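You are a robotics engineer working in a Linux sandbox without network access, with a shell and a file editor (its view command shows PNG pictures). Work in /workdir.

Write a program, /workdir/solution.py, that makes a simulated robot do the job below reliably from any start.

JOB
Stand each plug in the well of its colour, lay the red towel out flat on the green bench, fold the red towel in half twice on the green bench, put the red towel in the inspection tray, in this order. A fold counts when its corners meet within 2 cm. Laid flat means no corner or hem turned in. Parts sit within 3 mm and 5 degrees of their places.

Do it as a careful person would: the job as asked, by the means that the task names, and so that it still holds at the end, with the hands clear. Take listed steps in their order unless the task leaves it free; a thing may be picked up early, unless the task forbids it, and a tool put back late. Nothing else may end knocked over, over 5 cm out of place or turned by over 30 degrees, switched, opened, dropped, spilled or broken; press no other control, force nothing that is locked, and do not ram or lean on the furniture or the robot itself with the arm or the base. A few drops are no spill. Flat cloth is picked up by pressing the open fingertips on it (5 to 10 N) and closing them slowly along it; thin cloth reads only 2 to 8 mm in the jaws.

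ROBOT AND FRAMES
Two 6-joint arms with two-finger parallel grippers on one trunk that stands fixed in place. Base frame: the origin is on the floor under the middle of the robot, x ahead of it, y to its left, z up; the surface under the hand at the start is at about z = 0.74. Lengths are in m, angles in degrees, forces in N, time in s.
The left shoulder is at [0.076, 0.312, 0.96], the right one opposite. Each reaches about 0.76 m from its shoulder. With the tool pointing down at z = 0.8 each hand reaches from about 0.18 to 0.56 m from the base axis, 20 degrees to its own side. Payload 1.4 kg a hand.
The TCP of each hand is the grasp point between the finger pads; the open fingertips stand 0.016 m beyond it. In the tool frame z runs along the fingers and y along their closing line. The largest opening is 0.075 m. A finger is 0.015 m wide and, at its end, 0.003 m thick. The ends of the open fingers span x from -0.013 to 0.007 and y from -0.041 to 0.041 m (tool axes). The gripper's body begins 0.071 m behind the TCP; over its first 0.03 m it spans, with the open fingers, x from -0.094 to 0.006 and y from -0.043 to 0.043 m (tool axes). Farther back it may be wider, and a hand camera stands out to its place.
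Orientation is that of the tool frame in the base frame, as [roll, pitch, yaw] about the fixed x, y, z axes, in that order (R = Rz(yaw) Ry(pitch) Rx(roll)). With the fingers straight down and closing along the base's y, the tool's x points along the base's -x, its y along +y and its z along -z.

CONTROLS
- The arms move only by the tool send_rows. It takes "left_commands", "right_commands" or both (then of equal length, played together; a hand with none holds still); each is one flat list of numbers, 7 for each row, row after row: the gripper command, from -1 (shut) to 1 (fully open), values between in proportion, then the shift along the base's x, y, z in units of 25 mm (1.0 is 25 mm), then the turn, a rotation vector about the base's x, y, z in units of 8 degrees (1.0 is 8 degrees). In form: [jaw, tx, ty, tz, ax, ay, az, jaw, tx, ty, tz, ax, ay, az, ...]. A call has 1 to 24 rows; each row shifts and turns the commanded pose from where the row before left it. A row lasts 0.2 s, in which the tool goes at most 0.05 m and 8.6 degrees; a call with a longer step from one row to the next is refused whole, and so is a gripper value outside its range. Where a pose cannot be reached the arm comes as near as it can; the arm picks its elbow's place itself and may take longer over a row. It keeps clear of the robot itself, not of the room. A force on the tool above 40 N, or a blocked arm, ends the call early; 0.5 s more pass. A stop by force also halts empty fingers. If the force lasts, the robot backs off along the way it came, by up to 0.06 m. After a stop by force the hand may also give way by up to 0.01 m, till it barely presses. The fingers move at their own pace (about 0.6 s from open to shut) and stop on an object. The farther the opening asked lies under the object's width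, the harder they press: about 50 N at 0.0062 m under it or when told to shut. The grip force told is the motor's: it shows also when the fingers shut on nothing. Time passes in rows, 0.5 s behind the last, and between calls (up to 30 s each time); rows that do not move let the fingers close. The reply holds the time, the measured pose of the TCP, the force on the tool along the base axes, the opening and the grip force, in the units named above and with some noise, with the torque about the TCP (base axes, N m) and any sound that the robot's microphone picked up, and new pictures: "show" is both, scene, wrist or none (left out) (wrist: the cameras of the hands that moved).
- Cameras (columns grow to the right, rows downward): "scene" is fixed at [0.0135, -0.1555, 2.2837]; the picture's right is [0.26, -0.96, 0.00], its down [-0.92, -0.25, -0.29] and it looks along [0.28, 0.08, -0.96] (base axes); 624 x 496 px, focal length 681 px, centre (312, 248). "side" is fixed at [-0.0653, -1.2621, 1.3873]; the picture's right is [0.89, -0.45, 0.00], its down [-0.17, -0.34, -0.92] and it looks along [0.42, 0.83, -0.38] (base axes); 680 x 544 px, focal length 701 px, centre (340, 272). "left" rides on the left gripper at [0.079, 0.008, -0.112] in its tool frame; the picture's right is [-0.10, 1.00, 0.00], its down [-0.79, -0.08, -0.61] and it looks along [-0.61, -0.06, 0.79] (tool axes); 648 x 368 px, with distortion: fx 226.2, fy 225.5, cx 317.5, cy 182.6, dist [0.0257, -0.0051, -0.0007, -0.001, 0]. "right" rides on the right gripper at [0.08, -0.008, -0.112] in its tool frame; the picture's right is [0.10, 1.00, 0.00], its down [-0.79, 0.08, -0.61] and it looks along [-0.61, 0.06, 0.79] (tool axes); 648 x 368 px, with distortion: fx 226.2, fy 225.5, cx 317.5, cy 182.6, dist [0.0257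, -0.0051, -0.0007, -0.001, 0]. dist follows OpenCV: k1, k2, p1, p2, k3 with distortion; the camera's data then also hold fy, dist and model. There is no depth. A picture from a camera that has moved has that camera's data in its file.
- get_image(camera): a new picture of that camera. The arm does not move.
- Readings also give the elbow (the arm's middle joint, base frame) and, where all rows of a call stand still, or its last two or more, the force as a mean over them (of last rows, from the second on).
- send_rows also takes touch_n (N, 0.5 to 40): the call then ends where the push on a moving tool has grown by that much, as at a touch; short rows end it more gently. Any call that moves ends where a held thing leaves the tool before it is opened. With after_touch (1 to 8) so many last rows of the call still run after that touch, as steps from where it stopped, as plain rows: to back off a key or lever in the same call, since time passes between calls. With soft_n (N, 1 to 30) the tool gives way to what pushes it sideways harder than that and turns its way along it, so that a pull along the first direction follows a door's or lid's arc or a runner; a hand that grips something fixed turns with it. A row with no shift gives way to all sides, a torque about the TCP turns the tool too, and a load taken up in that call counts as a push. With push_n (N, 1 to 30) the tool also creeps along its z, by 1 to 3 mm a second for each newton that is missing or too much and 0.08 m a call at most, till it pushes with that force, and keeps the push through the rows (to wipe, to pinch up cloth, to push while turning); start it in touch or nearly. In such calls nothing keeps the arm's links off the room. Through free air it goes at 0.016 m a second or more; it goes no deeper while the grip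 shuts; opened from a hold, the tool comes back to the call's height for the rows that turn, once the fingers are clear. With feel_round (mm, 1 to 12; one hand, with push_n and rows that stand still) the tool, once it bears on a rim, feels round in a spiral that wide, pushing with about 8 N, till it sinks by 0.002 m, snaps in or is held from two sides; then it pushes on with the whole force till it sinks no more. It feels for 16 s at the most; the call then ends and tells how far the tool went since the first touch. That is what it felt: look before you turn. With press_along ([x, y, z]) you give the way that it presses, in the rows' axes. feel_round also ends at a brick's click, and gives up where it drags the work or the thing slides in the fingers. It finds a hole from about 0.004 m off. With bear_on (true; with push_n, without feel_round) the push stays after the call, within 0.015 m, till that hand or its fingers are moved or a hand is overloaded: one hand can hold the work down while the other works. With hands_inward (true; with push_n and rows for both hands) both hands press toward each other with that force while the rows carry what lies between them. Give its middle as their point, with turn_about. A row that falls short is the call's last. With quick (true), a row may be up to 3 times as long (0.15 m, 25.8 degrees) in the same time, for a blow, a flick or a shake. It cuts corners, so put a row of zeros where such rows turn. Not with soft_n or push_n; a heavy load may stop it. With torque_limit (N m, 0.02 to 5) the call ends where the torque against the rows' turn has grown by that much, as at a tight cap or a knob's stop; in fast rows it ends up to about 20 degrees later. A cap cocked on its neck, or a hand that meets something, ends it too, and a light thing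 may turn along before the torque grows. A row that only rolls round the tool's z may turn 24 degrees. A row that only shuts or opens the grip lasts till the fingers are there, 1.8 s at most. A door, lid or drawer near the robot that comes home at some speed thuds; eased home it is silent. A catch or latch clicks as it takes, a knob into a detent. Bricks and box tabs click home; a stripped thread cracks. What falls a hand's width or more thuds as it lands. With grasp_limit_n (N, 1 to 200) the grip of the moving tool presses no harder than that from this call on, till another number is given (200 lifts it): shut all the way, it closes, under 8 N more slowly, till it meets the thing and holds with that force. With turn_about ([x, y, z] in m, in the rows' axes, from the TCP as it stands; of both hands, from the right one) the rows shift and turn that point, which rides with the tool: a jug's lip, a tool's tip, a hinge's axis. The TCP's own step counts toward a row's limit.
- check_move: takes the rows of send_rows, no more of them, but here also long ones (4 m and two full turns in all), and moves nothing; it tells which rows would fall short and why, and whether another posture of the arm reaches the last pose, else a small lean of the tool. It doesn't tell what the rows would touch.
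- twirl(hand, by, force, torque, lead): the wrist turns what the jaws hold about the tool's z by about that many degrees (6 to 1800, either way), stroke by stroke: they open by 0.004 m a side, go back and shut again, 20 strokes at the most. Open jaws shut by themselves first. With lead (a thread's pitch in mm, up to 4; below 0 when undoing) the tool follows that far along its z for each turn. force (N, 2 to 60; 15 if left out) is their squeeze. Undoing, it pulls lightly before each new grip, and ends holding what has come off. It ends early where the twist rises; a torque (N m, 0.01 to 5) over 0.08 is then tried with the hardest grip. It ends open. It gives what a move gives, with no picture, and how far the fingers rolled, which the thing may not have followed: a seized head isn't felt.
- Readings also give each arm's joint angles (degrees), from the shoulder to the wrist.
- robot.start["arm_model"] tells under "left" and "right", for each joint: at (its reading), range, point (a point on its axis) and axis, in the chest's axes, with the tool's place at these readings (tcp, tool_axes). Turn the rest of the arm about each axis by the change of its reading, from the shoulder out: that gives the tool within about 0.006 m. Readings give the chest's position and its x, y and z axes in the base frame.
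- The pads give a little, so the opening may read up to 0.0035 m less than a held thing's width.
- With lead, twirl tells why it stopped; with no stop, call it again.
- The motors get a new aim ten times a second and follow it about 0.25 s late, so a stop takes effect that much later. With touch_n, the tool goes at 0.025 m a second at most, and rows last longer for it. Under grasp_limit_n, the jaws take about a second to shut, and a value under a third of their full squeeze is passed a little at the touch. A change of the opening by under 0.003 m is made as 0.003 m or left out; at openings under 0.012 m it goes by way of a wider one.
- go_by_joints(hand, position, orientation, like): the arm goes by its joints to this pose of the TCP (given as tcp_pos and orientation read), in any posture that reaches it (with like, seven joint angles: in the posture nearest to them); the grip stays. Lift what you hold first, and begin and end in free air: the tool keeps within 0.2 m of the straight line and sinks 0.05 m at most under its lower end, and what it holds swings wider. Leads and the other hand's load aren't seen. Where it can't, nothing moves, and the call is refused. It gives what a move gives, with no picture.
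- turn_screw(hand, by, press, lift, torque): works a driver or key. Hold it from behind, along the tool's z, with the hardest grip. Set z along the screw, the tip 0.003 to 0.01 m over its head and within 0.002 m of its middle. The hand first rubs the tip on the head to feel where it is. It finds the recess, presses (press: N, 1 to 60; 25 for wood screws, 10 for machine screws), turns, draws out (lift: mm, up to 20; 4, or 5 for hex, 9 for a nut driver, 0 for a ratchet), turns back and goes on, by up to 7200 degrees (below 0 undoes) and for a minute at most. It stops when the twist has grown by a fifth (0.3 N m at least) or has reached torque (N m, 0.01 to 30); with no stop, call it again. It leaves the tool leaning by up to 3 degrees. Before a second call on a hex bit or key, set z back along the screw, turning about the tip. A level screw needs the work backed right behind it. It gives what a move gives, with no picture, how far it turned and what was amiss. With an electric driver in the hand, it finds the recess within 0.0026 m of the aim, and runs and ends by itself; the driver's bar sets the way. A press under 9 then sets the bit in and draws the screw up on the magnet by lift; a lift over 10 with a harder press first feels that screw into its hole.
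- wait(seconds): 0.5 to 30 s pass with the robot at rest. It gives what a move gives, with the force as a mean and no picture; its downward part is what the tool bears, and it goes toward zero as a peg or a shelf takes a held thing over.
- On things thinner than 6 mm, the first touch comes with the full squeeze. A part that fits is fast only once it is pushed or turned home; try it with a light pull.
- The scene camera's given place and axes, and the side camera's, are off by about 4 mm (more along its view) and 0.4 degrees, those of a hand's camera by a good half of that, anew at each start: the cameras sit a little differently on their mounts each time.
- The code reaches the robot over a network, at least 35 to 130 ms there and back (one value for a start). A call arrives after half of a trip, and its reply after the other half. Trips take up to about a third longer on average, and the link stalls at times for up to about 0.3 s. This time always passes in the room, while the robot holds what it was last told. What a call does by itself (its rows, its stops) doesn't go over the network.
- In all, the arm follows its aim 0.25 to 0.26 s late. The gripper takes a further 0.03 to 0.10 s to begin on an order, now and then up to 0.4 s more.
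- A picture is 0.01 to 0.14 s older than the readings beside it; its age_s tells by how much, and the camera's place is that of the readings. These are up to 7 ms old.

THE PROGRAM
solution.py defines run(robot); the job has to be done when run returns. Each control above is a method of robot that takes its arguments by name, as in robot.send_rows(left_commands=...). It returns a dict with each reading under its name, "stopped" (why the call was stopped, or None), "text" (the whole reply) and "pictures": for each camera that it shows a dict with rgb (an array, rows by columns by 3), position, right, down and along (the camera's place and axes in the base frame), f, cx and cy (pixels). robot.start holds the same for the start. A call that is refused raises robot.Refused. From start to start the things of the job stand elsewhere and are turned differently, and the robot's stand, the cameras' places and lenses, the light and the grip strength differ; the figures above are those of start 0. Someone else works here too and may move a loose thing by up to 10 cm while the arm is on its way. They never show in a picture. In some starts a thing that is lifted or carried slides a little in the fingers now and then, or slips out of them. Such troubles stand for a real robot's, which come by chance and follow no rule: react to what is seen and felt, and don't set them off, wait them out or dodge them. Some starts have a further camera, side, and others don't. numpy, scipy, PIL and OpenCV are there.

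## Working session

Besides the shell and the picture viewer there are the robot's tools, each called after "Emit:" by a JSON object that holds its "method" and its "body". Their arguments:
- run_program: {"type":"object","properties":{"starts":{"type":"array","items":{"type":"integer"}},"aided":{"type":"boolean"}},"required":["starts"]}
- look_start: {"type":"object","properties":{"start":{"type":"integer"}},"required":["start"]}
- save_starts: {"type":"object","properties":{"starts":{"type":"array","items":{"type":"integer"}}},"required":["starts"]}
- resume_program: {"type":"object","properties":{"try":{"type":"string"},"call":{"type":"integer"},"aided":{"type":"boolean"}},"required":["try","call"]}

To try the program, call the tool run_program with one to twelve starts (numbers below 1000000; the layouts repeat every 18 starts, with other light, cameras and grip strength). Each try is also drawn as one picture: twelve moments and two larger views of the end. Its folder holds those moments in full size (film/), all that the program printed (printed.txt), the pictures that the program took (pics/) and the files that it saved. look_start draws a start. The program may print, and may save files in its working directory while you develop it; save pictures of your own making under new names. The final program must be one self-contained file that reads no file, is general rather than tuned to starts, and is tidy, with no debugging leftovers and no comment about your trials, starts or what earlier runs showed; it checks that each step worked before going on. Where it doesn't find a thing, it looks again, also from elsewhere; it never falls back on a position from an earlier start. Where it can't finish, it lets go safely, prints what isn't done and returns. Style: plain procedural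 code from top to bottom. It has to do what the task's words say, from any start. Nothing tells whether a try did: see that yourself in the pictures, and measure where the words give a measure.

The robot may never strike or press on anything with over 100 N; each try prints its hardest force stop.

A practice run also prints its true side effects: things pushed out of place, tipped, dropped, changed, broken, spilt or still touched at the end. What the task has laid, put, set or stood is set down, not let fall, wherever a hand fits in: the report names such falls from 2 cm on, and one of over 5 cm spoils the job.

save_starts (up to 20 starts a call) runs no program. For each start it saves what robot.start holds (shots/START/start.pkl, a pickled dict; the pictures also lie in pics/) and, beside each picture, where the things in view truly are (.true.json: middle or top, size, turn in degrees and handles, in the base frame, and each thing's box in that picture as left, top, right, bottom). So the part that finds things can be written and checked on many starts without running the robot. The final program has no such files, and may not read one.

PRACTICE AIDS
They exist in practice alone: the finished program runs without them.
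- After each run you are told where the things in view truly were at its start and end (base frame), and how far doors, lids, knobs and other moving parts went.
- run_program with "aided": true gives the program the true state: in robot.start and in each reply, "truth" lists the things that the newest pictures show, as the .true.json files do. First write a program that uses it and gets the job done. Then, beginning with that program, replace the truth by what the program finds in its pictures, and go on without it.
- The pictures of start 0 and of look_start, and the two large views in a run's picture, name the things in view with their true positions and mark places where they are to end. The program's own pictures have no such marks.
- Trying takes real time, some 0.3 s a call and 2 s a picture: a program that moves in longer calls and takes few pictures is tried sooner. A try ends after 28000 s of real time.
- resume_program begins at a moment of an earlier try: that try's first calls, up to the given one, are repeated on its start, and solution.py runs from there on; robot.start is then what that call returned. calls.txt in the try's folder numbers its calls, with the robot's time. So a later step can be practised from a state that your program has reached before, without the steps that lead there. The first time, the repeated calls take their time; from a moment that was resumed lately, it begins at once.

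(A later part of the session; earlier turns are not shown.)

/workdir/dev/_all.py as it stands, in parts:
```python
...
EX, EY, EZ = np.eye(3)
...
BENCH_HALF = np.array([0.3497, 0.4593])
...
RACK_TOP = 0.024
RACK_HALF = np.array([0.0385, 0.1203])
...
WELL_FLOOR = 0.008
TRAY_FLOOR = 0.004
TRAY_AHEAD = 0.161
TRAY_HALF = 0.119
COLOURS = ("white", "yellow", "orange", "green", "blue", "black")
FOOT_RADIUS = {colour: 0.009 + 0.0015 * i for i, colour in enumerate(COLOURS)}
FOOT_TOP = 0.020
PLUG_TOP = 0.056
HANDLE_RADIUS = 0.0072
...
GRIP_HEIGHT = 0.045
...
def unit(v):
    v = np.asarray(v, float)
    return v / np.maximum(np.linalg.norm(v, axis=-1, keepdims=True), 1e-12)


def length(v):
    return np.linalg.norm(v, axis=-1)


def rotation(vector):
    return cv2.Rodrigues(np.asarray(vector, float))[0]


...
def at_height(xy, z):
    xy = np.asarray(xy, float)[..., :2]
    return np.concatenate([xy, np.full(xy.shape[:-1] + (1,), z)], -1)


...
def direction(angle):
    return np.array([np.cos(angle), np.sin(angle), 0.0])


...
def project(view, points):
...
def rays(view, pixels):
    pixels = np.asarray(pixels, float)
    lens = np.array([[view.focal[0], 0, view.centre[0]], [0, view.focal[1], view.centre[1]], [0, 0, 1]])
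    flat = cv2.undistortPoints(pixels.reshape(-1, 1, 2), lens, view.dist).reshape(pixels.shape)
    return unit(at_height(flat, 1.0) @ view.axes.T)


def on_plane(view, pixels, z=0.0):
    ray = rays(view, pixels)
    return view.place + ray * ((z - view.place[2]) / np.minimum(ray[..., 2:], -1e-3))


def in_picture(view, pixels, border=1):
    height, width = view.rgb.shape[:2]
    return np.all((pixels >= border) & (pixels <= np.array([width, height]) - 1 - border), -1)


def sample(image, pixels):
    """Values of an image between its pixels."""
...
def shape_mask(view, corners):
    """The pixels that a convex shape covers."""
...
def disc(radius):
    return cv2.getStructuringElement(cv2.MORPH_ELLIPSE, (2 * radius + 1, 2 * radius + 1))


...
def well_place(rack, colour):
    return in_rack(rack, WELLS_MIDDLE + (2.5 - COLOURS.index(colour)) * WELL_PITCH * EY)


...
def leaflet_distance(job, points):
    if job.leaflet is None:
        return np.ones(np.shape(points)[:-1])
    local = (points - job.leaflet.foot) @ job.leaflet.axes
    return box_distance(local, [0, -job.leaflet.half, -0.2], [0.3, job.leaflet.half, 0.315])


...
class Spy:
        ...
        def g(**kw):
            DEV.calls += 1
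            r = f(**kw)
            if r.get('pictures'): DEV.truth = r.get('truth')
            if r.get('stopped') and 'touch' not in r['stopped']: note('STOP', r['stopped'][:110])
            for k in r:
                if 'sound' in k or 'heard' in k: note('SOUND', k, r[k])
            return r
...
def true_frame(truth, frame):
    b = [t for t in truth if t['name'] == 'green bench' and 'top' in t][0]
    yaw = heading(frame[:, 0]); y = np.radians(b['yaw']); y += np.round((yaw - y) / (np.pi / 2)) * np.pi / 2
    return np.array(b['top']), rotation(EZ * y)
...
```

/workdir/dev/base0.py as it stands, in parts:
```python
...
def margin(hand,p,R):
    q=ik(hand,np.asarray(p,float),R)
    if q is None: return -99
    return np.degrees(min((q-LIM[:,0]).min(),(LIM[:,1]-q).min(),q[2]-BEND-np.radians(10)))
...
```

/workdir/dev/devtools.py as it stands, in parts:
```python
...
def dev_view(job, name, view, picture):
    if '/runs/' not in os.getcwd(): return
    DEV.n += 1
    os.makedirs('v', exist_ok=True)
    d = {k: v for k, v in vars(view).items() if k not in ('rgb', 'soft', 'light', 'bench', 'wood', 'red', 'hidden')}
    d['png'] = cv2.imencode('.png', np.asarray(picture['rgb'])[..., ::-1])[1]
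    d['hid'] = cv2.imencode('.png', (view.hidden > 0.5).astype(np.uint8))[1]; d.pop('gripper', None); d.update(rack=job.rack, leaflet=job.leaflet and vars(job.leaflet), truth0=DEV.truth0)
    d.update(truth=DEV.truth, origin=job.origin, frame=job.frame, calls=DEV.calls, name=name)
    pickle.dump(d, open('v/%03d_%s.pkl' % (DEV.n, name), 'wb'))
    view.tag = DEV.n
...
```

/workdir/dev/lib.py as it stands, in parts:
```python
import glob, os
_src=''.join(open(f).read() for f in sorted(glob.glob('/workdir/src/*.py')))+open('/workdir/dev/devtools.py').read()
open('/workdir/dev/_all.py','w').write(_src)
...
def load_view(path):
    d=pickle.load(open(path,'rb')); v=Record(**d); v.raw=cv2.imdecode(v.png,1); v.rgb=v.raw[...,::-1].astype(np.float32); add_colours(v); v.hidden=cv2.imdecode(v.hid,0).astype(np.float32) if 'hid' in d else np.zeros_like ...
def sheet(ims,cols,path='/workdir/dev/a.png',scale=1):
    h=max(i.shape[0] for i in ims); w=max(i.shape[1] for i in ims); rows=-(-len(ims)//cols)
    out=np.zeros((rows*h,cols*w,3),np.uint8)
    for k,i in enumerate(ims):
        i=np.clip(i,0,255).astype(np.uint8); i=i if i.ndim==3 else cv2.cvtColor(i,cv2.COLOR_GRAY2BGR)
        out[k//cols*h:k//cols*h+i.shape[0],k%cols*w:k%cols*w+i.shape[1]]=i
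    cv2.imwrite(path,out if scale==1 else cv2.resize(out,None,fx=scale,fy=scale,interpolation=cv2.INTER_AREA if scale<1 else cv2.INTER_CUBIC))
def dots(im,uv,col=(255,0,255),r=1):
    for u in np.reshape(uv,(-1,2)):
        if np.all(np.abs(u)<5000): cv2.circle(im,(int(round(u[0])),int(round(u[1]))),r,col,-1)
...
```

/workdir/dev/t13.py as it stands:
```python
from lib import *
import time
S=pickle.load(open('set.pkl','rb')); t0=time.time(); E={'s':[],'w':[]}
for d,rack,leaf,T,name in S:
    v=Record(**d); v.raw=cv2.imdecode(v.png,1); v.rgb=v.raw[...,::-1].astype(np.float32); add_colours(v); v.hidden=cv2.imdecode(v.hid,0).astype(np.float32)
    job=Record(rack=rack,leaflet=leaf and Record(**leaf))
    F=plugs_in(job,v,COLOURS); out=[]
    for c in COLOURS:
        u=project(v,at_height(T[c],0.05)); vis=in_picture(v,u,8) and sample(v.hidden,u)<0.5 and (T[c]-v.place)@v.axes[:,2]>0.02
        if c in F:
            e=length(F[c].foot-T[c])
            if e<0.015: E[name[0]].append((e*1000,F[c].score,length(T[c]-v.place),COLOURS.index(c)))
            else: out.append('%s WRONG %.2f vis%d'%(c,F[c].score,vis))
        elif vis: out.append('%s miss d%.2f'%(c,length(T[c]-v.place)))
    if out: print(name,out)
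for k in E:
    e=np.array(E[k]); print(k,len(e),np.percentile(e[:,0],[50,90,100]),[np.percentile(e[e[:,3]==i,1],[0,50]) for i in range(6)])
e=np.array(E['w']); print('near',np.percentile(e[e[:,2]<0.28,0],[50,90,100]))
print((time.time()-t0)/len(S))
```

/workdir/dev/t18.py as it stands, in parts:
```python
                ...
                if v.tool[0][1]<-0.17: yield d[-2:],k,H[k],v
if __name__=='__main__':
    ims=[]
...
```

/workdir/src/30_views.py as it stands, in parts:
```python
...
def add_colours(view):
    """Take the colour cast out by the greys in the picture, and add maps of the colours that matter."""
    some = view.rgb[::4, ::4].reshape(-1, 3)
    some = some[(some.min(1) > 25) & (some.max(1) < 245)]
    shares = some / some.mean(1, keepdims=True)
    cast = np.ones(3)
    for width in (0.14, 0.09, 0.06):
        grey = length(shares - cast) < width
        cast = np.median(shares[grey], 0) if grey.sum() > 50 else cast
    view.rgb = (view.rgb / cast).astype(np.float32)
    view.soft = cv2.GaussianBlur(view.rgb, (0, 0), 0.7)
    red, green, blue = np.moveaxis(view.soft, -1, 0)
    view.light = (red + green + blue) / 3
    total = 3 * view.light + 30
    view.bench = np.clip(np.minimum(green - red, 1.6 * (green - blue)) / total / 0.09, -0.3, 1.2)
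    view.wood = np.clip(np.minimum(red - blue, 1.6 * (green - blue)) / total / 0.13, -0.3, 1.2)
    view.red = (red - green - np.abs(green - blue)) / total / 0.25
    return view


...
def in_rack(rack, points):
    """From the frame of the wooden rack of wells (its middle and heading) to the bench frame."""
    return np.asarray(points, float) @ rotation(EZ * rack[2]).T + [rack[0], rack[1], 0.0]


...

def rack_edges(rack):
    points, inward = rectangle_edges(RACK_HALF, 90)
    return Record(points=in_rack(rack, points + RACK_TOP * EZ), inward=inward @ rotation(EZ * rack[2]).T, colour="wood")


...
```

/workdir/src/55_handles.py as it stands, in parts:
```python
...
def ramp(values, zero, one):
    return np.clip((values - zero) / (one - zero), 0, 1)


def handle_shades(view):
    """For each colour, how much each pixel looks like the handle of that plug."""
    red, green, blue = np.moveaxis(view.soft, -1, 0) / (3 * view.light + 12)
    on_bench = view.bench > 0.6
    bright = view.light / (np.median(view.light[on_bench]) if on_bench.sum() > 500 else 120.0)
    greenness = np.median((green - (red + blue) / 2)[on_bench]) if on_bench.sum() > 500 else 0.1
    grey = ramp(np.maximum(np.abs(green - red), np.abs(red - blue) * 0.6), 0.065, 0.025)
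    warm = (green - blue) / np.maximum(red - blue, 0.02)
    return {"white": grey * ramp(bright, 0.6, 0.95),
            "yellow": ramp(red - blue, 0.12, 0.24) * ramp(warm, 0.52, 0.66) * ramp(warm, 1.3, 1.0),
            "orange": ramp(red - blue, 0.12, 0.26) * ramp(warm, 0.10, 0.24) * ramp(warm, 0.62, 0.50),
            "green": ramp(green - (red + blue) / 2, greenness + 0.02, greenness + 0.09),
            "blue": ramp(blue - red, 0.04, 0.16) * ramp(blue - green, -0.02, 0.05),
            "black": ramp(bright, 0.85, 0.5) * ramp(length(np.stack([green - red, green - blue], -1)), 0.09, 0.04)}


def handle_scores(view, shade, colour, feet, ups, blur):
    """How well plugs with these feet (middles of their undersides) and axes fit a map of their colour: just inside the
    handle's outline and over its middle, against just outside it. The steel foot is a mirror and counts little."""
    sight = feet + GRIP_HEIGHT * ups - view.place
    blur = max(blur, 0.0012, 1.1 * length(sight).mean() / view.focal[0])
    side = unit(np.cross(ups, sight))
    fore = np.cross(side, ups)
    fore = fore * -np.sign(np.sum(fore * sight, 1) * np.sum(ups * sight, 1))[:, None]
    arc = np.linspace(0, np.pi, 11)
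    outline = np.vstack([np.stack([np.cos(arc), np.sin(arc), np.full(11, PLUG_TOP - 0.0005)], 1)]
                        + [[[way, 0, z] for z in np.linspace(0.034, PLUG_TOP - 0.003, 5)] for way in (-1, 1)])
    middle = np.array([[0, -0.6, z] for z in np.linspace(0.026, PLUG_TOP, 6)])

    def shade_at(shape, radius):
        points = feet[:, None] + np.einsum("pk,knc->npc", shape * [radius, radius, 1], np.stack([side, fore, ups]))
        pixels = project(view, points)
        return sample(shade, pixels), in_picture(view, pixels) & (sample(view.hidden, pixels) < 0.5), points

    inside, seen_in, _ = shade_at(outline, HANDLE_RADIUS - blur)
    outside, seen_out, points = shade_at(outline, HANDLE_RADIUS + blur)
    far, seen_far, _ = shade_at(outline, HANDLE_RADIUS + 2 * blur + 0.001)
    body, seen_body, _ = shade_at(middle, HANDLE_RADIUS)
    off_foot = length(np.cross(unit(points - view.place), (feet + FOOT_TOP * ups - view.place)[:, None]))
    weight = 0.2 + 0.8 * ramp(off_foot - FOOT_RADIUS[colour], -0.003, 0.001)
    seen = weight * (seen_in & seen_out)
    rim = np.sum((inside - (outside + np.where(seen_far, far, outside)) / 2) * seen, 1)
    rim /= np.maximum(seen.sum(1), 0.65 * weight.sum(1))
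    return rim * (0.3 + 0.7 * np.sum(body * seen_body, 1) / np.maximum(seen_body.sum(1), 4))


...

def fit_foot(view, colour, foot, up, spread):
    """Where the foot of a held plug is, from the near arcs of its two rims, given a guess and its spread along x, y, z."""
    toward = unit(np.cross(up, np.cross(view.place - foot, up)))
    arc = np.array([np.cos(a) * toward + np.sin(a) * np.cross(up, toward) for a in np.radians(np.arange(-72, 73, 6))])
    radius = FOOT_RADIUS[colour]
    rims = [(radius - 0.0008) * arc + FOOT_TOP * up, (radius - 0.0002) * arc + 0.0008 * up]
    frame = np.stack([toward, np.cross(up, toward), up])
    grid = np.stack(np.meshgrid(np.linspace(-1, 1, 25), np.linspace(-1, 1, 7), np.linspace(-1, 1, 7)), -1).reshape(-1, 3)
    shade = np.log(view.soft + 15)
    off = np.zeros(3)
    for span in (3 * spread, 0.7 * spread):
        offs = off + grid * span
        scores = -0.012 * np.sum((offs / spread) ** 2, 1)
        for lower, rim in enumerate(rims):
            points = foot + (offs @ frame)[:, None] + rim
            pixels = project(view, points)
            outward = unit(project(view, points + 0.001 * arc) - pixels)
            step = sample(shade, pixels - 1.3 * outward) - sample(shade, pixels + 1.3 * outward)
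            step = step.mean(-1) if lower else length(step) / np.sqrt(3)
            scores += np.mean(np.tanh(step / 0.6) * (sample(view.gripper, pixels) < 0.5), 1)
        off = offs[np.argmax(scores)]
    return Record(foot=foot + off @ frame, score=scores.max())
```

```bash
cd /workdir; python3 - <<'E'
p='src/55_handles.py'; s=open(p).read()
a=s.index('def handle_scores'); b=s.index('def fit_foot')
new='''def handle_scores(view, colour, feet, ups, blur):
    """How well plugs with these feet (middles of their undersides) and axes fit the map of their colour: just inside the
    handle's outline and over its middle, against just outside it. The steel foot is a mirror and counts little."""
    sight = feet + GRIP_HEIGHT * ups - view.place
    blur = max(blur, 0.0012, 1.1 * length(sight).mean() / view.focal[0])
    side = unit(np.cross(ups, sight))
    fore = np.cross(side, ups)
    fore = fore * -np.sign(np.sum(fore * sight, 1) * np.sum(ups * sight, 1))[:, None]
    arc = np.linspace(0, np.pi, 11)
    outward = np.vstack([np.stack([np.cos(arc), 0.8 * np.sin(arc), 0.8 * np.sin(arc)], 1), np.repeat([-EX, EX], 6, 0)])
    outline = np.vstack([at_height(HANDLE_RADIUS * np.stack([np.cos(arc), np.sin(arc)], 1), PLUG_TOP - 0.0005)]
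                        + [[[way * HANDLE_RADIUS, 0, z] for z in np.linspace(0.028, PLUG_TOP - 0.003, 6)] for way in (-1, 1)])
    middle = np.array([[0, -0.6 * HANDLE_RADIUS, z] for z in np.linspace(0.026, PLUG_TOP - 0.002, 6)])

    def shade_at(shape):
        points = feet[:, None] + shape @ np.stack([side, fore, ups], 1)
        pixels = project(view, points)
        return sample(view.shades[colour], pixels), in_picture(view, pixels) & (sample(view.hidden, pixels) < 0.5), points

    inside, seen_in, _ = shade_at(outline - blur * outward)
    outside, seen_out, points = shade_at(outline + blur * outward)
    far, seen_far, _ = shade_at(outline + (2 * blur + 0.001) * outward)
    body, seen_body, _ = shade_at(middle)
    off_foot = length(np.cross(unit(points - view.place), (feet + FOOT_TOP * ups - view.place)[:, None]))
    weight = 0.2 + 0.8 * ramp(off_foot - FOOT_RADIUS[colour], -0.003, 0.001)
    seen = weight * (seen_in & seen_out)
    rim = np.sum((inside - (outside + np.where(seen_far, far, outside)) / 2) * seen, 1)
    rim /= np.maximum(seen.sum(1), 0.65 * weight.sum(1))
    return rim * (0.3 + 0.7 * np.sum(body * seen_body, 1) / np.maximum(seen_body.sum(1), 4))


def fit_plug(views, colour, guess, spread, rough=False):
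    """The best fit of a plug to some views. The guess is of its handle's middle (x, y, z), its tilt, and the heading
    of that tilt; the spread tells how far each of these may be off."""
    guess, spread = np.array(guess, float), np.array(spread, float)
    while True:
        counts = np.select([spread == 0, spread > 2], [1, 19], 9 if np.count_nonzero(spread) < 4 else 5)
        grid = np.stack(np.meshgrid(*[np.linspace(-1, 1, n) for n in counts]), -1).reshape(-1, 5)
        trials = guess + grid * spread
        tilt, turn = trials[:, 3:].T
        ups = np.stack([np.sin(tilt) * np.cos(turn), np.sin(tilt) * np.sin(turn), np.cos(tilt)], 1)
        feet = trials[:, :3] - GRIP_HEIGHT * ups
        scores = np.mean([handle_scores(view, colour, feet, ups, spread[0] / 5) for view in views], 0)
        best = np.argmax(scores - 0.001 * length(grid))
        if rough or spread[0] < 0.001:
            return Record(score=scores[best], foot=feet[best], up=ups[best])
        guess, spread = trials[best], spread * 2.5 / np.maximum(counts - 1, 1)


def handle_middle(plug):
    return plug.foot + GRIP_HEIGHT * plug.up


def handle_peaks(view, colour):
    """Pixels in the midst of the patches of a colour, and half the widths of those patches as angles."""
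    depth = cv2.distanceTransform((view.shades[colour] > 0.5).astype(np.uint8), cv2.DIST_L2, 3)
    peaks = np.argwhere((view.hidden < 0.5) & (depth > 0) & (depth == cv2.dilate(depth, disc(3))))
    return peaks[:, ::-1], depth[tuple(peaks.T)] / view.focal[0]


def handle_sized(view, places, widths):
    size = widths * ((places - view.place) @ view.axes[:, 2]) / HANDLE_RADIUS
    return (size > 0.4) & (size < 3) & np.all(np.abs(places[..., :2]) < BENCH_HALF + 0.02, -1)


def distinct(places, gap):
    return places[np.sort(np.unique(np.round(places / gap), axis=0, return_index=True)[1])]


def printed_mask(job, view):
    """Where the view shows the rack and the leaflet, whose print looks like plugs."""
    corners = np.array([[-1, -1], [-1, 1], [1, 1], [1, -1]])
    shapes = [in_rack(job.rack, at_height(corners * (RACK_HALF + 0.004), RACK_TOP))]
    if job.leaflet is not None:
        face = np.array([[0, y * job.leaflet.half, 0.155 * (1 + z)] for y, z in corners])
        shapes.append(job.leaflet.foot + face @ job.leaflet.axes.T)
    return np.any([shape_mask(view, shape) for shape in shapes], 0)


def plugs_in(job, view, colours, lying=False):
    """The best fit in one view for each of the plugs of these colours, taken to stand or to lie on the bench."""
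    printed, found = printed_mask(job, view), {}
    for colour in sorted(colours, key=lambda colour: colour in ("white", "black")):
        pixels, widths = handle_peaks(view, colour)
        if len(pixels) == 0:
            continue
        places = on_plane(view, pixels, FOOT_RADIUS[colour] if lying else GRIP_HEIGHT)
        places = distinct(places[handle_sized(view, places, widths) & ~printed[tuple(pixels.T[::-1])]], 0.008)
        guesses = [[*place, lying * np.pi / 2, 0] for place in places if tray_height(job, place, 0.002) < RACK_TOP]
        spread = [0.016, 0.016, 0, 0, lying * np.pi]
        guesses.sort(key=lambda guess: -fit_plug([view], colour, guess, spread, rough=True).score)
        fits = [fit_plug([view], colour, guess, spread) for guess in guesses[:4]]
        fits = [fit for fit in fits if fit.score > 0.3 and np.all(np.abs(fit.foot[:2]) < BENCH_HALF + 0.005)
                and all(length(fit.foot - other.foot) > 0.024 or fit.score > other.score + 0.2 for other in found.values())]
        if fits:
            found[colour] = max(fits, key=lambda fit: fit.score)
    return found


def plug_in_two(job, views, colour, near):
    """The best fit of a plug at any height and tilt where two views both show its colour; or None."""
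    (first, first_widths), (second, second_widths) = (handle_peaks(view, colour) for view in views)
    if len(first) == 0 or len(second) == 0:
        return None
    one, two = rays(views[0], first)[:, None], rays(views[1], second)[None]
    base, normal = views[1].place - views[0].place, np.cross(one, two)
    on_one, on_two = (view.place + ray * (np.sum(np.cross(base, other) * normal, -1) / (length(normal) ** 2 + 1e-9))[..., None]
                      for view, ray, other in zip(views, (one, two), (two, one)))
    places = (on_one + on_two) / 2
    places = places[(length(on_one - on_two) < 0.014) & (places[..., 2] < 0.12) & (leaflet_distance(job, places) > 0.01)
                    & (places[..., 2] > tray_height(job, places, 0.002) + 0.003)
                    & handle_sized(views[0], places, first_widths[:, None]) & handle_sized(views[1], places, second_widths)]
    guesses = [[*place, 0.9, 0] for place in distinct(places[np.argsort(length(places - near))], 0.016)[:10]]
    spread = [0.012, 0.012, 0.012, 0.8, np.pi]
    guesses.sort(key=lambda guess: -fit_plug(views, colour, guess, spread, rough=True).score)
    return max((fit_plug(views, colour, guess, spread) for guess in guesses[:2]), key=lambda fit: fit.score, default=None)


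'''
s=s[:a]+new+s[b:]
open(p,'w').write(s)
p='src/30_views.py'; s=open(p).read()
s=s.replace('''    view.red = (red - green - np.abs(green - blue)) / total / 0.25
''','''    view.red = (red - green - np.abs(green - blue)) / total / 0.25
    view.shades = handle_shades(view)
''')
s=s.replace('''def rack_edges(rack):''','''def tray_height(job, points, margin=0.0):
    """How high the tray stands at these places, with its rim and its rack made wider by a margin."""
    local = ((at_height(points, 0.0) - at_height(job.rack, 0.0)) @ rotation(EZ * job.rack[2]))[..., :2]
    from_floor = np.abs(local - [TRAY_AHEAD, 0]).max(-1)
    high = (from_floor < TRAY_HALF + 0.008 + margin) | np.all(np.abs(local) < RACK_HALF + 0.008 + margin, -1)
    return np.where(from_floor < TRAY_HALF - margin, TRAY_FLOOR, high * RACK_TOP)


def rack_edges(rack):''')
open(p,'w').write(s)
p='dev/devtools.py'; s=open(p).read()
s=s.replace("'red', 'hidden')}","'red', 'hidden', 'shades')}")
open(p,'w').write(s)
E
cd dev; python3 t13.py | cut -c1-200 | tail -40
```

```text
scene11 ['green miss d1.54']
scene12 ['black miss d1.32']
scene16 ['blue miss d1.21']
w0_3 ['black WRONG 0.38 vis0']
w0_10 ['white WRONG 0.33 vis0', 'black WRONG 0.32 vis0']
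w0_11 ['white WRONG 0.38 vis0']
w0_15 ['black WRONG 0.36 vis0']
w0_16 ['black WRONG 0.72 vis0']
w0_18 ['black WRONG 0.71 vis0']
w0_20 ['black WRONG 0.72 vis0']
w0_21 ['white WRONG 0.43 vis0']
w0_24 ['black WRONG 0.62 vis0']
w0_25 ['black WRONG 0.43 vis0']
w0_26 ['white WRONG 0.57 vis0']
w3_2 ['black WRONG 0.36 vis0']
w3_3 ['white WRONG 0.38 vis0', 'black WRONG 0.40 vis0']
w3_9 ['white WRONG 0.70 vis0']
w3_10 ['white WRONG 0.32 vis0']
w3_13 ['white WRONG 0.56 vis1']
w3_16 ['black WRONG 0.44 vis0']
w3_18 ['orange miss d0.54', 'black WRONG 0.34 vis0']
w3_19 ['black WRONG 0.50 vis0']
w3_20 ['black WRONG 0.31 vis0']
w3_22 ['green WRONG 0.37 vis0']
w3_26 ['black WRONG 0.33 vis0']
w9_1 ['blue WRONG 0.66 vis0']
w9_4 ['white WRONG 0.41 vis0']
w9_5 ['orange WRONG 0.44 vis0']
w9_6 ['black WRONG 0.30 vis0']
w9_7 ['black WRONG 0.34 vis0']
w9_8 ['black WRONG 0.70 vis0']
w9_11 ['black WRONG 0.32 vis0']
w9_13 ['black WRONG 0.69 vis0']
w9_18 ['black WRONG 0.37 vis0']
w9_19 ['black WRONG 0.30 vis0']
w9_25 ['black WRONG 0.32 vis0']
s 105 [2.109 3.813 5.595] [array([0.663, 0.901]), array([0.589, 0.959]), array([0.916, 0.979]), array([0.329, 0.955]), array([0.926, 0.95 ]), array([0.51 , 0.841])]
w 221 [ 2.601 10.718 14.981] [array([0.697, 0.936]), array([0.464, 0.989]), array([0.598, 0.984]), array([0.44 , 0.971]), array([0.381, 0.966]), array([0.58 , 0.897])]
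near [ 2.449 10.624 13.153]
0.1353303357666614
```

```bash
cd /workdir/dev; cat > t20.py <<'E'
from lib import *
R={}
for run in sorted(glob.glob('../runs/006_*')):
    fs=sorted(glob.glob(run+'/v/*.pkl'))[:70]
    for f in fs[::2]:
        v=load_view(f)
        if not v.truth or v.rack is None: continue
        o,fr=true_frame(v.truth0,v.frame)
        for c in COLOURS:
            w=well_place(v.rack,c)+WELL_FLOOR*EZ
            u=project(v,w+0.05*EZ)
            if not(in_picture(v,u,10) and sample(v.hidden,u)<0.5 and (w-v.place)@v.axes[:,2]>0.05) or (v.name!='scene' and length(w-v.place)>0.36): continue
            th=[t for t in v.truth if t['name'].startswith(c+' set')]
            p=th and (np.array(th[0]['centre'])-o)@fr-0.028*EZ
            d=length(p-w) if th else 9
            if 0.006<d<0.06: continue
            fit=fit_plug([v],c,[*(w+GRIP_HEIGHT*EZ),0,0],[0.005,0.005,0,0,0])
            R.setdefault((c,v.name=='scene',d<0.006),[]).append((round(fit.score,2),run[-2:]+':'+f.split('/')[-1][:3]))
for k in sorted(R): 
    s=sorted(R[k]); print(k,len(s),s[:3] if k[2] else s[-3:],np.median([x[0] for x in s]))
E
python3 t20.py | cut -c1-200 | sed 's/np.float64//g'
```

```text
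('black', False, np.False_) 25 [((0.19), 't5:047'), ((0.21), '14:027'), ((0.21), 't5:023')] 0.14
('black', False, np.True_) 9 [((0.61), 't0:021'), ((0.73), 't0:027'), ((0.74), 't0:033')] 0.74
('black', True, np.False_) 15 [((0.27), '10:031'), ((0.27), '10:067'), ((0.27), '14:053')] 0.23
('black', True, np.True_) 8 [((0.01), 't0:025'), ((0.01), 't0:031'), ((0.01), 't0:037')] 0.01
('blue', False, np.False_) 13 [((0.0), '16:017'), ((0.0), 't0:007'), ((-0.0), 't0:015')] 0.0
('blue', False, np.True_) 21 [((0.88), '16:057'), ((0.92), '10:021'), ((0.92), '16:049')] 1.0
('blue', True, np.False_) 7 [((0.0), '12:067'), ((0.0), '14:053'), ((0.0), '16:009')] 0.0
('blue', True, np.True_) 8 [((0.52), '10:055'), ((0.54), '10:031'), ((0.54), '10:043')] 0.565
('green', False, np.False_) 30 [((0.0), 't5:059'), ((0.0), 't5:063'), ((0.0), 't5:067')] 0.0
('green', False, np.True_) 13 [((0.26), '16:057'), ((0.61), '16:045'), ((0.63), '16:023')] 0.76
('green', True, np.False_) 18 [((0.0), 't0:055'), ((0.0), 't0:061'), ((0.0), 't0:067')] 0.0
('green', True, np.True_) 5 [((0.0), '12:047'), ((0.0), '12:053'), ((0.0), '12:067')] 0.0
('orange', False, np.False_) 35 [((0.0), 't5:051'), ((0.0), 't5:059'), ((0.0), 't5:067')] 0.0
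('orange', True, np.False_) 22 [((0.0), 't0:061'), ((0.0), 't0:067'), ((0.01), '16:009')] 0.0
('white', False, np.False_) 16 [((0.04), '12:015'), ((0.05), '16:057'), ((0.06), '16:033')] 0.015
('white', False, np.True_) 2 [((0.23), '16:069'), ((0.68), '14:059')] 0.455
('white', True, np.False_) 21 [((0.06), '12:009'), ((0.06), '12:047'), ((0.06), '12:053')] 0.03
('white', True, np.True_) 2 [((0.51), '12:067'), ((0.53), '14:053')] 0.52
('yellow', False, np.False_) 14 [((0.02), 't0:007'), ((0.03), 't0:005'), ((0.04), '12:039')] 0.01
('yellow', False, np.True_) 13 [((0.79), '14:013'), ((0.8), '14:027'), ((0.83), '12:057')] 0.87
('yellow', True, np.False_) 20 [((0.0), 't0:061'), ((0.0), 't0:067'), ((0.03), '16:009')] 0.0
('yellow', True, np.True_) 3 [((0.03), '12:067'), ((0.25), '14:053'), ((0.89), '16:051')] 0.25
```

```bash
cd /workdir/dev; cat > t17.py <<'E'
from lib import *
def plug_tile(v,c,S=5,W=44,fit=None):
    o,f=true_frame(v.truth0,v.frame); th=[t for t in v.truth if t['name'].startswith(c+' set')]
    if not th: return np.zeros((int(2*W*S),int(2*W*S),3))
    th=th[0]; b=(np.array(th['centre'])-o)@f-0.028*EZ; u=project(v,b+0.035*EZ)
    x0,y0=int(u[0])-W,int(u[1])-W
    cut=lambda I:cv2.resize(cv2.copyMakeBorder(I,90,90,90,90,cv2.BORDER_CONSTANT)[y0+90:y0+90+2*W,x0+90:x0+90+2*W],None,fx=S,fy=S,interpolation=cv2.INTER_CUBIC)
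    im=cut(v.raw); g=lambda P:(project(v,P)-[x0,y0]+0.5)*S-0.5
    ring=np.array([direction(a) for a in np.arange(24)*np.pi/12]); sh=v.shades[c]
    fit=fit_plug([v],c,[*(b+GRIP_HEIGHT*EZ),0,0],[0.012,0.012,0,0,0])
    dots(im,g(b+ring*0.0075+0.056*EZ),(0,0,255)); dots(im,g(fit.foot+ring*0.0075+0.056*EZ),(0,255,255))
    cv2.putText(im,'%.2f %s'%(fit.score,np.round((fit.foot-b)[:2]*1000,1)),(2,14),0,0.5,(255,0,255),1)
    return np.vstack([im,cv2.cvtColor(np.clip(cut(sh*(1-0.7*v.hidden))*255,0,255).astype(np.uint8),cv2.COLOR_GRAY2BGR)])
if __name__=='__main__':
    ims=[]
    for a in sys.argv[1:]:
        r,n,c=a.split(':'); ims.append(plug_tile(load_view(glob.glob(f'../runs/{r}/v/{int(n):03d}_*')[0]),c,S=3.5,W=40))
    sheet(ims,5)
E
python3 t17.py 006_start16:69:white 006_start14:59:white 006_start16:57:green 006_start12:53:green 006_start0:31:black
```

```text
(no output)
```

View /workdir/dev/a.png

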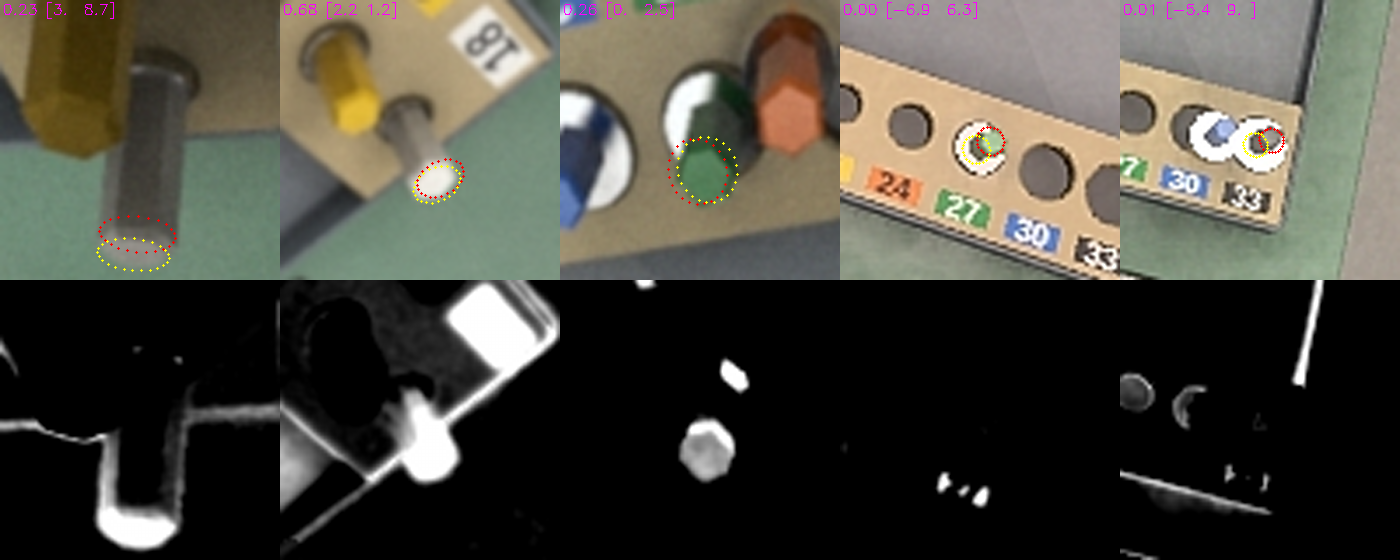

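```bash
cd /workdir/dev; cat > mk2.py <<'E'
from lib import *
S=[]
for run in sorted(glob.glob('../runs/006_*'))+sorted(glob.glob('../runs/005_*')):
    for f in sorted(glob.glob(run+'/v/*.pkl'))[:75]:
        v=load_view(f)
        if not v.truth or v.name=='scene' or getattr(v,'agreeing',0)==0 or not hasattr(v,'truth0'): continue
        o,fr=true_frame(v.truth0,v.frame); items=[]
        for c in COLOURS:
            th=[t for t in v.truth if t['name'].startswith(c+' set')]
            if not th or th[0]['tilt']>3: continue
            p=(np.array(th[0]['centre'])-o)@fr-0.028*EZ; u=project(v,p+0.05*EZ)
            if p[2]<0.012 and in_picture(v,u,14) and sample(v.hidden,u)<0.5 and (p-v.place)@v.axes[:,2]>0.05 and length(p-v.place)<0.33 and length(p+0.045*EZ-v.tool[0])>0.02: items.append((c,p))
        if items: S.append((f,items))
pickle.dump(S[::2],open('set2.pkl','wb')); print(len(S[::2]))
E
python3 mk2.py; cat > t21.py <<'E'
from lib import *
R={}
for f,items in pickle.load(open('set2.pkl','rb')):
    v=load_view(f)
    for c,p in items:
        for cc in [c]+{'white':['black'],'black':['white','green'],'green':['black']}.get(c,[]):
            fit=fit_plug([v],cc,[*(p+GRIP_HEIGHT*EZ),0,0],[0.006,0.006,0,0,0])
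            R.setdefault((c,cc),[]).append((round(float(fit.score),2),f.split('/')[2]+':'+f.split('/')[-1][:3],length(fit.foot-p)))
for k in sorted(R):
    s=sorted(R[k]); print(k,len(s),np.percentile([x[0] for x in s],[10,50,90]),'err',np.percentile([x[2]*1000 for x in s],[50,90]),[x[:2] for x in (s[:3] if k[0]==k[1] else s[-3:])])
E
python3 t21.py | cut -c1-220
```

```text
116
('black', 'black') 46 [0.015 0.68  0.81 ] err [2.281 4.142] [(0.0, '006_start12:025'), (0.0, '006_start12:029'), (0.0, '006_start12:054')]
('black', 'green') 46 [0. 0. 0.] err [0. 0.] [(0.0, '006_start5:002'), (0.0, '006_start5:004'), (0.0, '006_start5:012')]
('black', 'white') 46 [0.    0.105 0.39 ] err [ 8.624 10.98 ] [(0.39, '006_start0:063'), (0.39, '006_start0:069'), (0.4, '006_start0:027')]
('blue', 'blue') 31 [0.88 0.99 1.  ] err [2.83  4.627] [(0.86, '006_start16:040'), (0.86, '006_start5:014'), (0.87, '005_start5:014')]
('green', 'black') 29 [0.    0.01  0.102] err [8.602 9.955] [(0.11, '006_start16:040'), (0.11, '006_start16:057'), (0.13, '006_start16:045')]
('green', 'green') 29 [0.6   0.9   0.962] err [2.531 4.532] [(0.26, '006_start16:057'), (0.27, '006_start16:040'), (0.56, '006_start12:042')]
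('orange', 'orange') 23 [0.864 0.93  1.   ] err [1.621 2.855] [(0.83, '006_start12:058'), (0.85, '006_start10:010'), (0.86, '006_start10:029')]
('white', 'black') 24 [0.   0.01 0.02] err [6.227 8.822] [(0.02, '006_start14:052'), (0.04, '006_start16:031'), (0.05, '006_start12:066')]
('white', 'white') 24 [0.806 0.87  0.931] err [1.391 3.686] [(0.68, '006_start16:012'), (0.74, '006_start16:002'), (0.8, '006_start5:004')]
('yellow', 'yellow') 17 [0.798 0.88  0.98 ] err [3.069 8.506] [(0.67, '006_start16:068'), (0.78, '006_start14:052'), (0.81, '006_start16:040')]
```

```bash
cd /workdir; python3 - <<'E'
p='src/55_handles.py'; s=open(p).read()
a=s.index('def handle_shades'); b=s.index('def handle_scores')
new='''def handle_shades(view):
    """For each colour, how much each pixel looks like the handle of that plug."""
    red, green, blue = np.moveaxis(view.soft, -1, 0) / (3 * view.light + 12)
    greenness, on_bench = green - (red + blue) / 2, view.bench > 0.6
    usual_light, usual_green = (np.median(chart[on_bench]) if on_bench.sum() > 500 else guess
                                for chart, guess in ((view.light, 120.0), (greenness, 0.1)))
    ground = (on_bench & (greenness < usual_green + 0.03) | (view.wood > 0.6) & (blue > 0.18)).astype(np.float32)
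    spread = lambda chart: cv2.blur(cv2.blur(chart, (31, 31)), (31, 31))
    bright = view.light * (spread(ground) + 0.03) / (spread(ground * view.light) + 0.03 * usual_light)
    grey = ramp(np.maximum(np.abs(green - red), np.abs(red - blue) * 0.6), 0.065, 0.025)
    warm = (green - blue) / np.maximum(red - blue, 0.02)
    return {"white": grey * ramp(bright, 0.55, 0.85),
            "yellow": ramp(red - blue, 0.12, 0.24) * ramp(warm, 0.52, 0.66) * ramp(warm, 1.3, 1.0),
            "orange": ramp(red - blue, 0.12, 0.26) * ramp(warm, 0.10, 0.24) * ramp(warm, 0.62, 0.50),
            "green": np.maximum(ramp(greenness, usual_green + 0.02, usual_green + 0.09),
                                ramp(np.minimum(green - red, green - blue), 0.02, 0.06) * ramp(bright, 0.65, 0.45)),
            "blue": ramp(blue - red, 0.04, 0.16) * ramp(blue - green, -0.02, 0.05),
            "black": ramp(bright, 0.85, 0.5) * ramp(length(np.stack([green - red, green - blue], -1)), 0.09, 0.04)}


'''
s=s[:a]+new+s[b:]
open(p,'w').write(s)
E
cd dev; python3 t21.py | cut -c1-220; python3 t13.py | cut -c1-200 | grep -v "vis0'\]$" | tail -20;  python3 t17.py 006_start16:69:white 006_start12:25:black 006_start16:57:green 006_start0:27:black 006_start16:68:yellow
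```

```text
('black', 'black') 46 [0.01 0.6  0.85] err [2.258 3.989] [(0.0, '006_start12:025'), (0.0, '006_start12:029'), (0.0, '006_start12:054')]
('black', 'green') 46 [0.   0.   0.03] err [0.    5.117] [(0.04, '006_start0:011'), (0.04, '006_start10:010'), (0.16, '006_start10:015')]
('black', 'white') 46 [0.   0.12 0.39] err [ 8.597 10.935] [(0.39, '006_start0:051'), (0.39, '006_start0:063'), (0.41, '005_start5:054')]
('blue', 'blue') 31 [0.88 0.99 1.  ] err [2.83  4.627] [(0.86, '006_start16:040'), (0.86, '006_start5:014'), (0.87, '005_start5:014')]
('green', 'black') 29 [0.    0.01  0.072] err [7.351 9.358] [(0.08, '006_start16:015'), (0.11, '006_start16:040'), (0.11, '006_start16:057')]
('green', 'green') 29 [0.632 0.9   0.964] err [2.511 4.555] [(0.38, '006_start16:040'), (0.38, '006_start16:057'), (0.56, '006_start12:042')]
('orange', 'orange') 23 [0.864 0.93  1.   ] err [1.621 2.855] [(0.83, '006_start12:058'), (0.85, '006_start10:010'), (0.86, '006_start10:029')]
('white', 'black') 24 [0.    0.    0.007] err [6.917 8.953] [(0.01, '006_start14:052'), (0.02, '006_start12:066'), (0.04, '006_start16:031')]
('white', 'white') 24 [0.769 0.835 0.914] err [1.521 3.741] [(0.71, '006_start16:012'), (0.73, '006_start12:066'), (0.76, '006_start5:004')]
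('yellow', 'yellow') 17 [0.798 0.88  0.98 ] err [3.069 8.506] [(0.67, '006_start16:068'), (0.78, '006_start14:052'), (0.81, '006_start16:040')]
scene11 ['green miss d1.54']
scene12 ['black miss d1.32']
scene16 ['blue miss d1.21']
w0_11 ['white WRONG 0.44 vis0', 'black miss d0.27']
w3_13 ['white WRONG 0.56 vis1']
w3_18 ['orange miss d0.54']
s 105 [2.073 3.965 8.108] [array([0.652, 0.895]), array([0.589, 0.959]), array([0.916, 0.979]), array([0.362, 0.955]), array([0.926, 0.95 ]), array([0.459, 0.878])]
w 219 [ 2.659 10.61  14.981] [array([0.702, 0.939]), array([0.464, 0.989]), array([0.598, 0.984]), array([0.44 , 0.971]), array([0.381, 0.966]), array([0.486, 0.902])]
near [ 3.053 10.995 13.499]
0.16626374861773321
```

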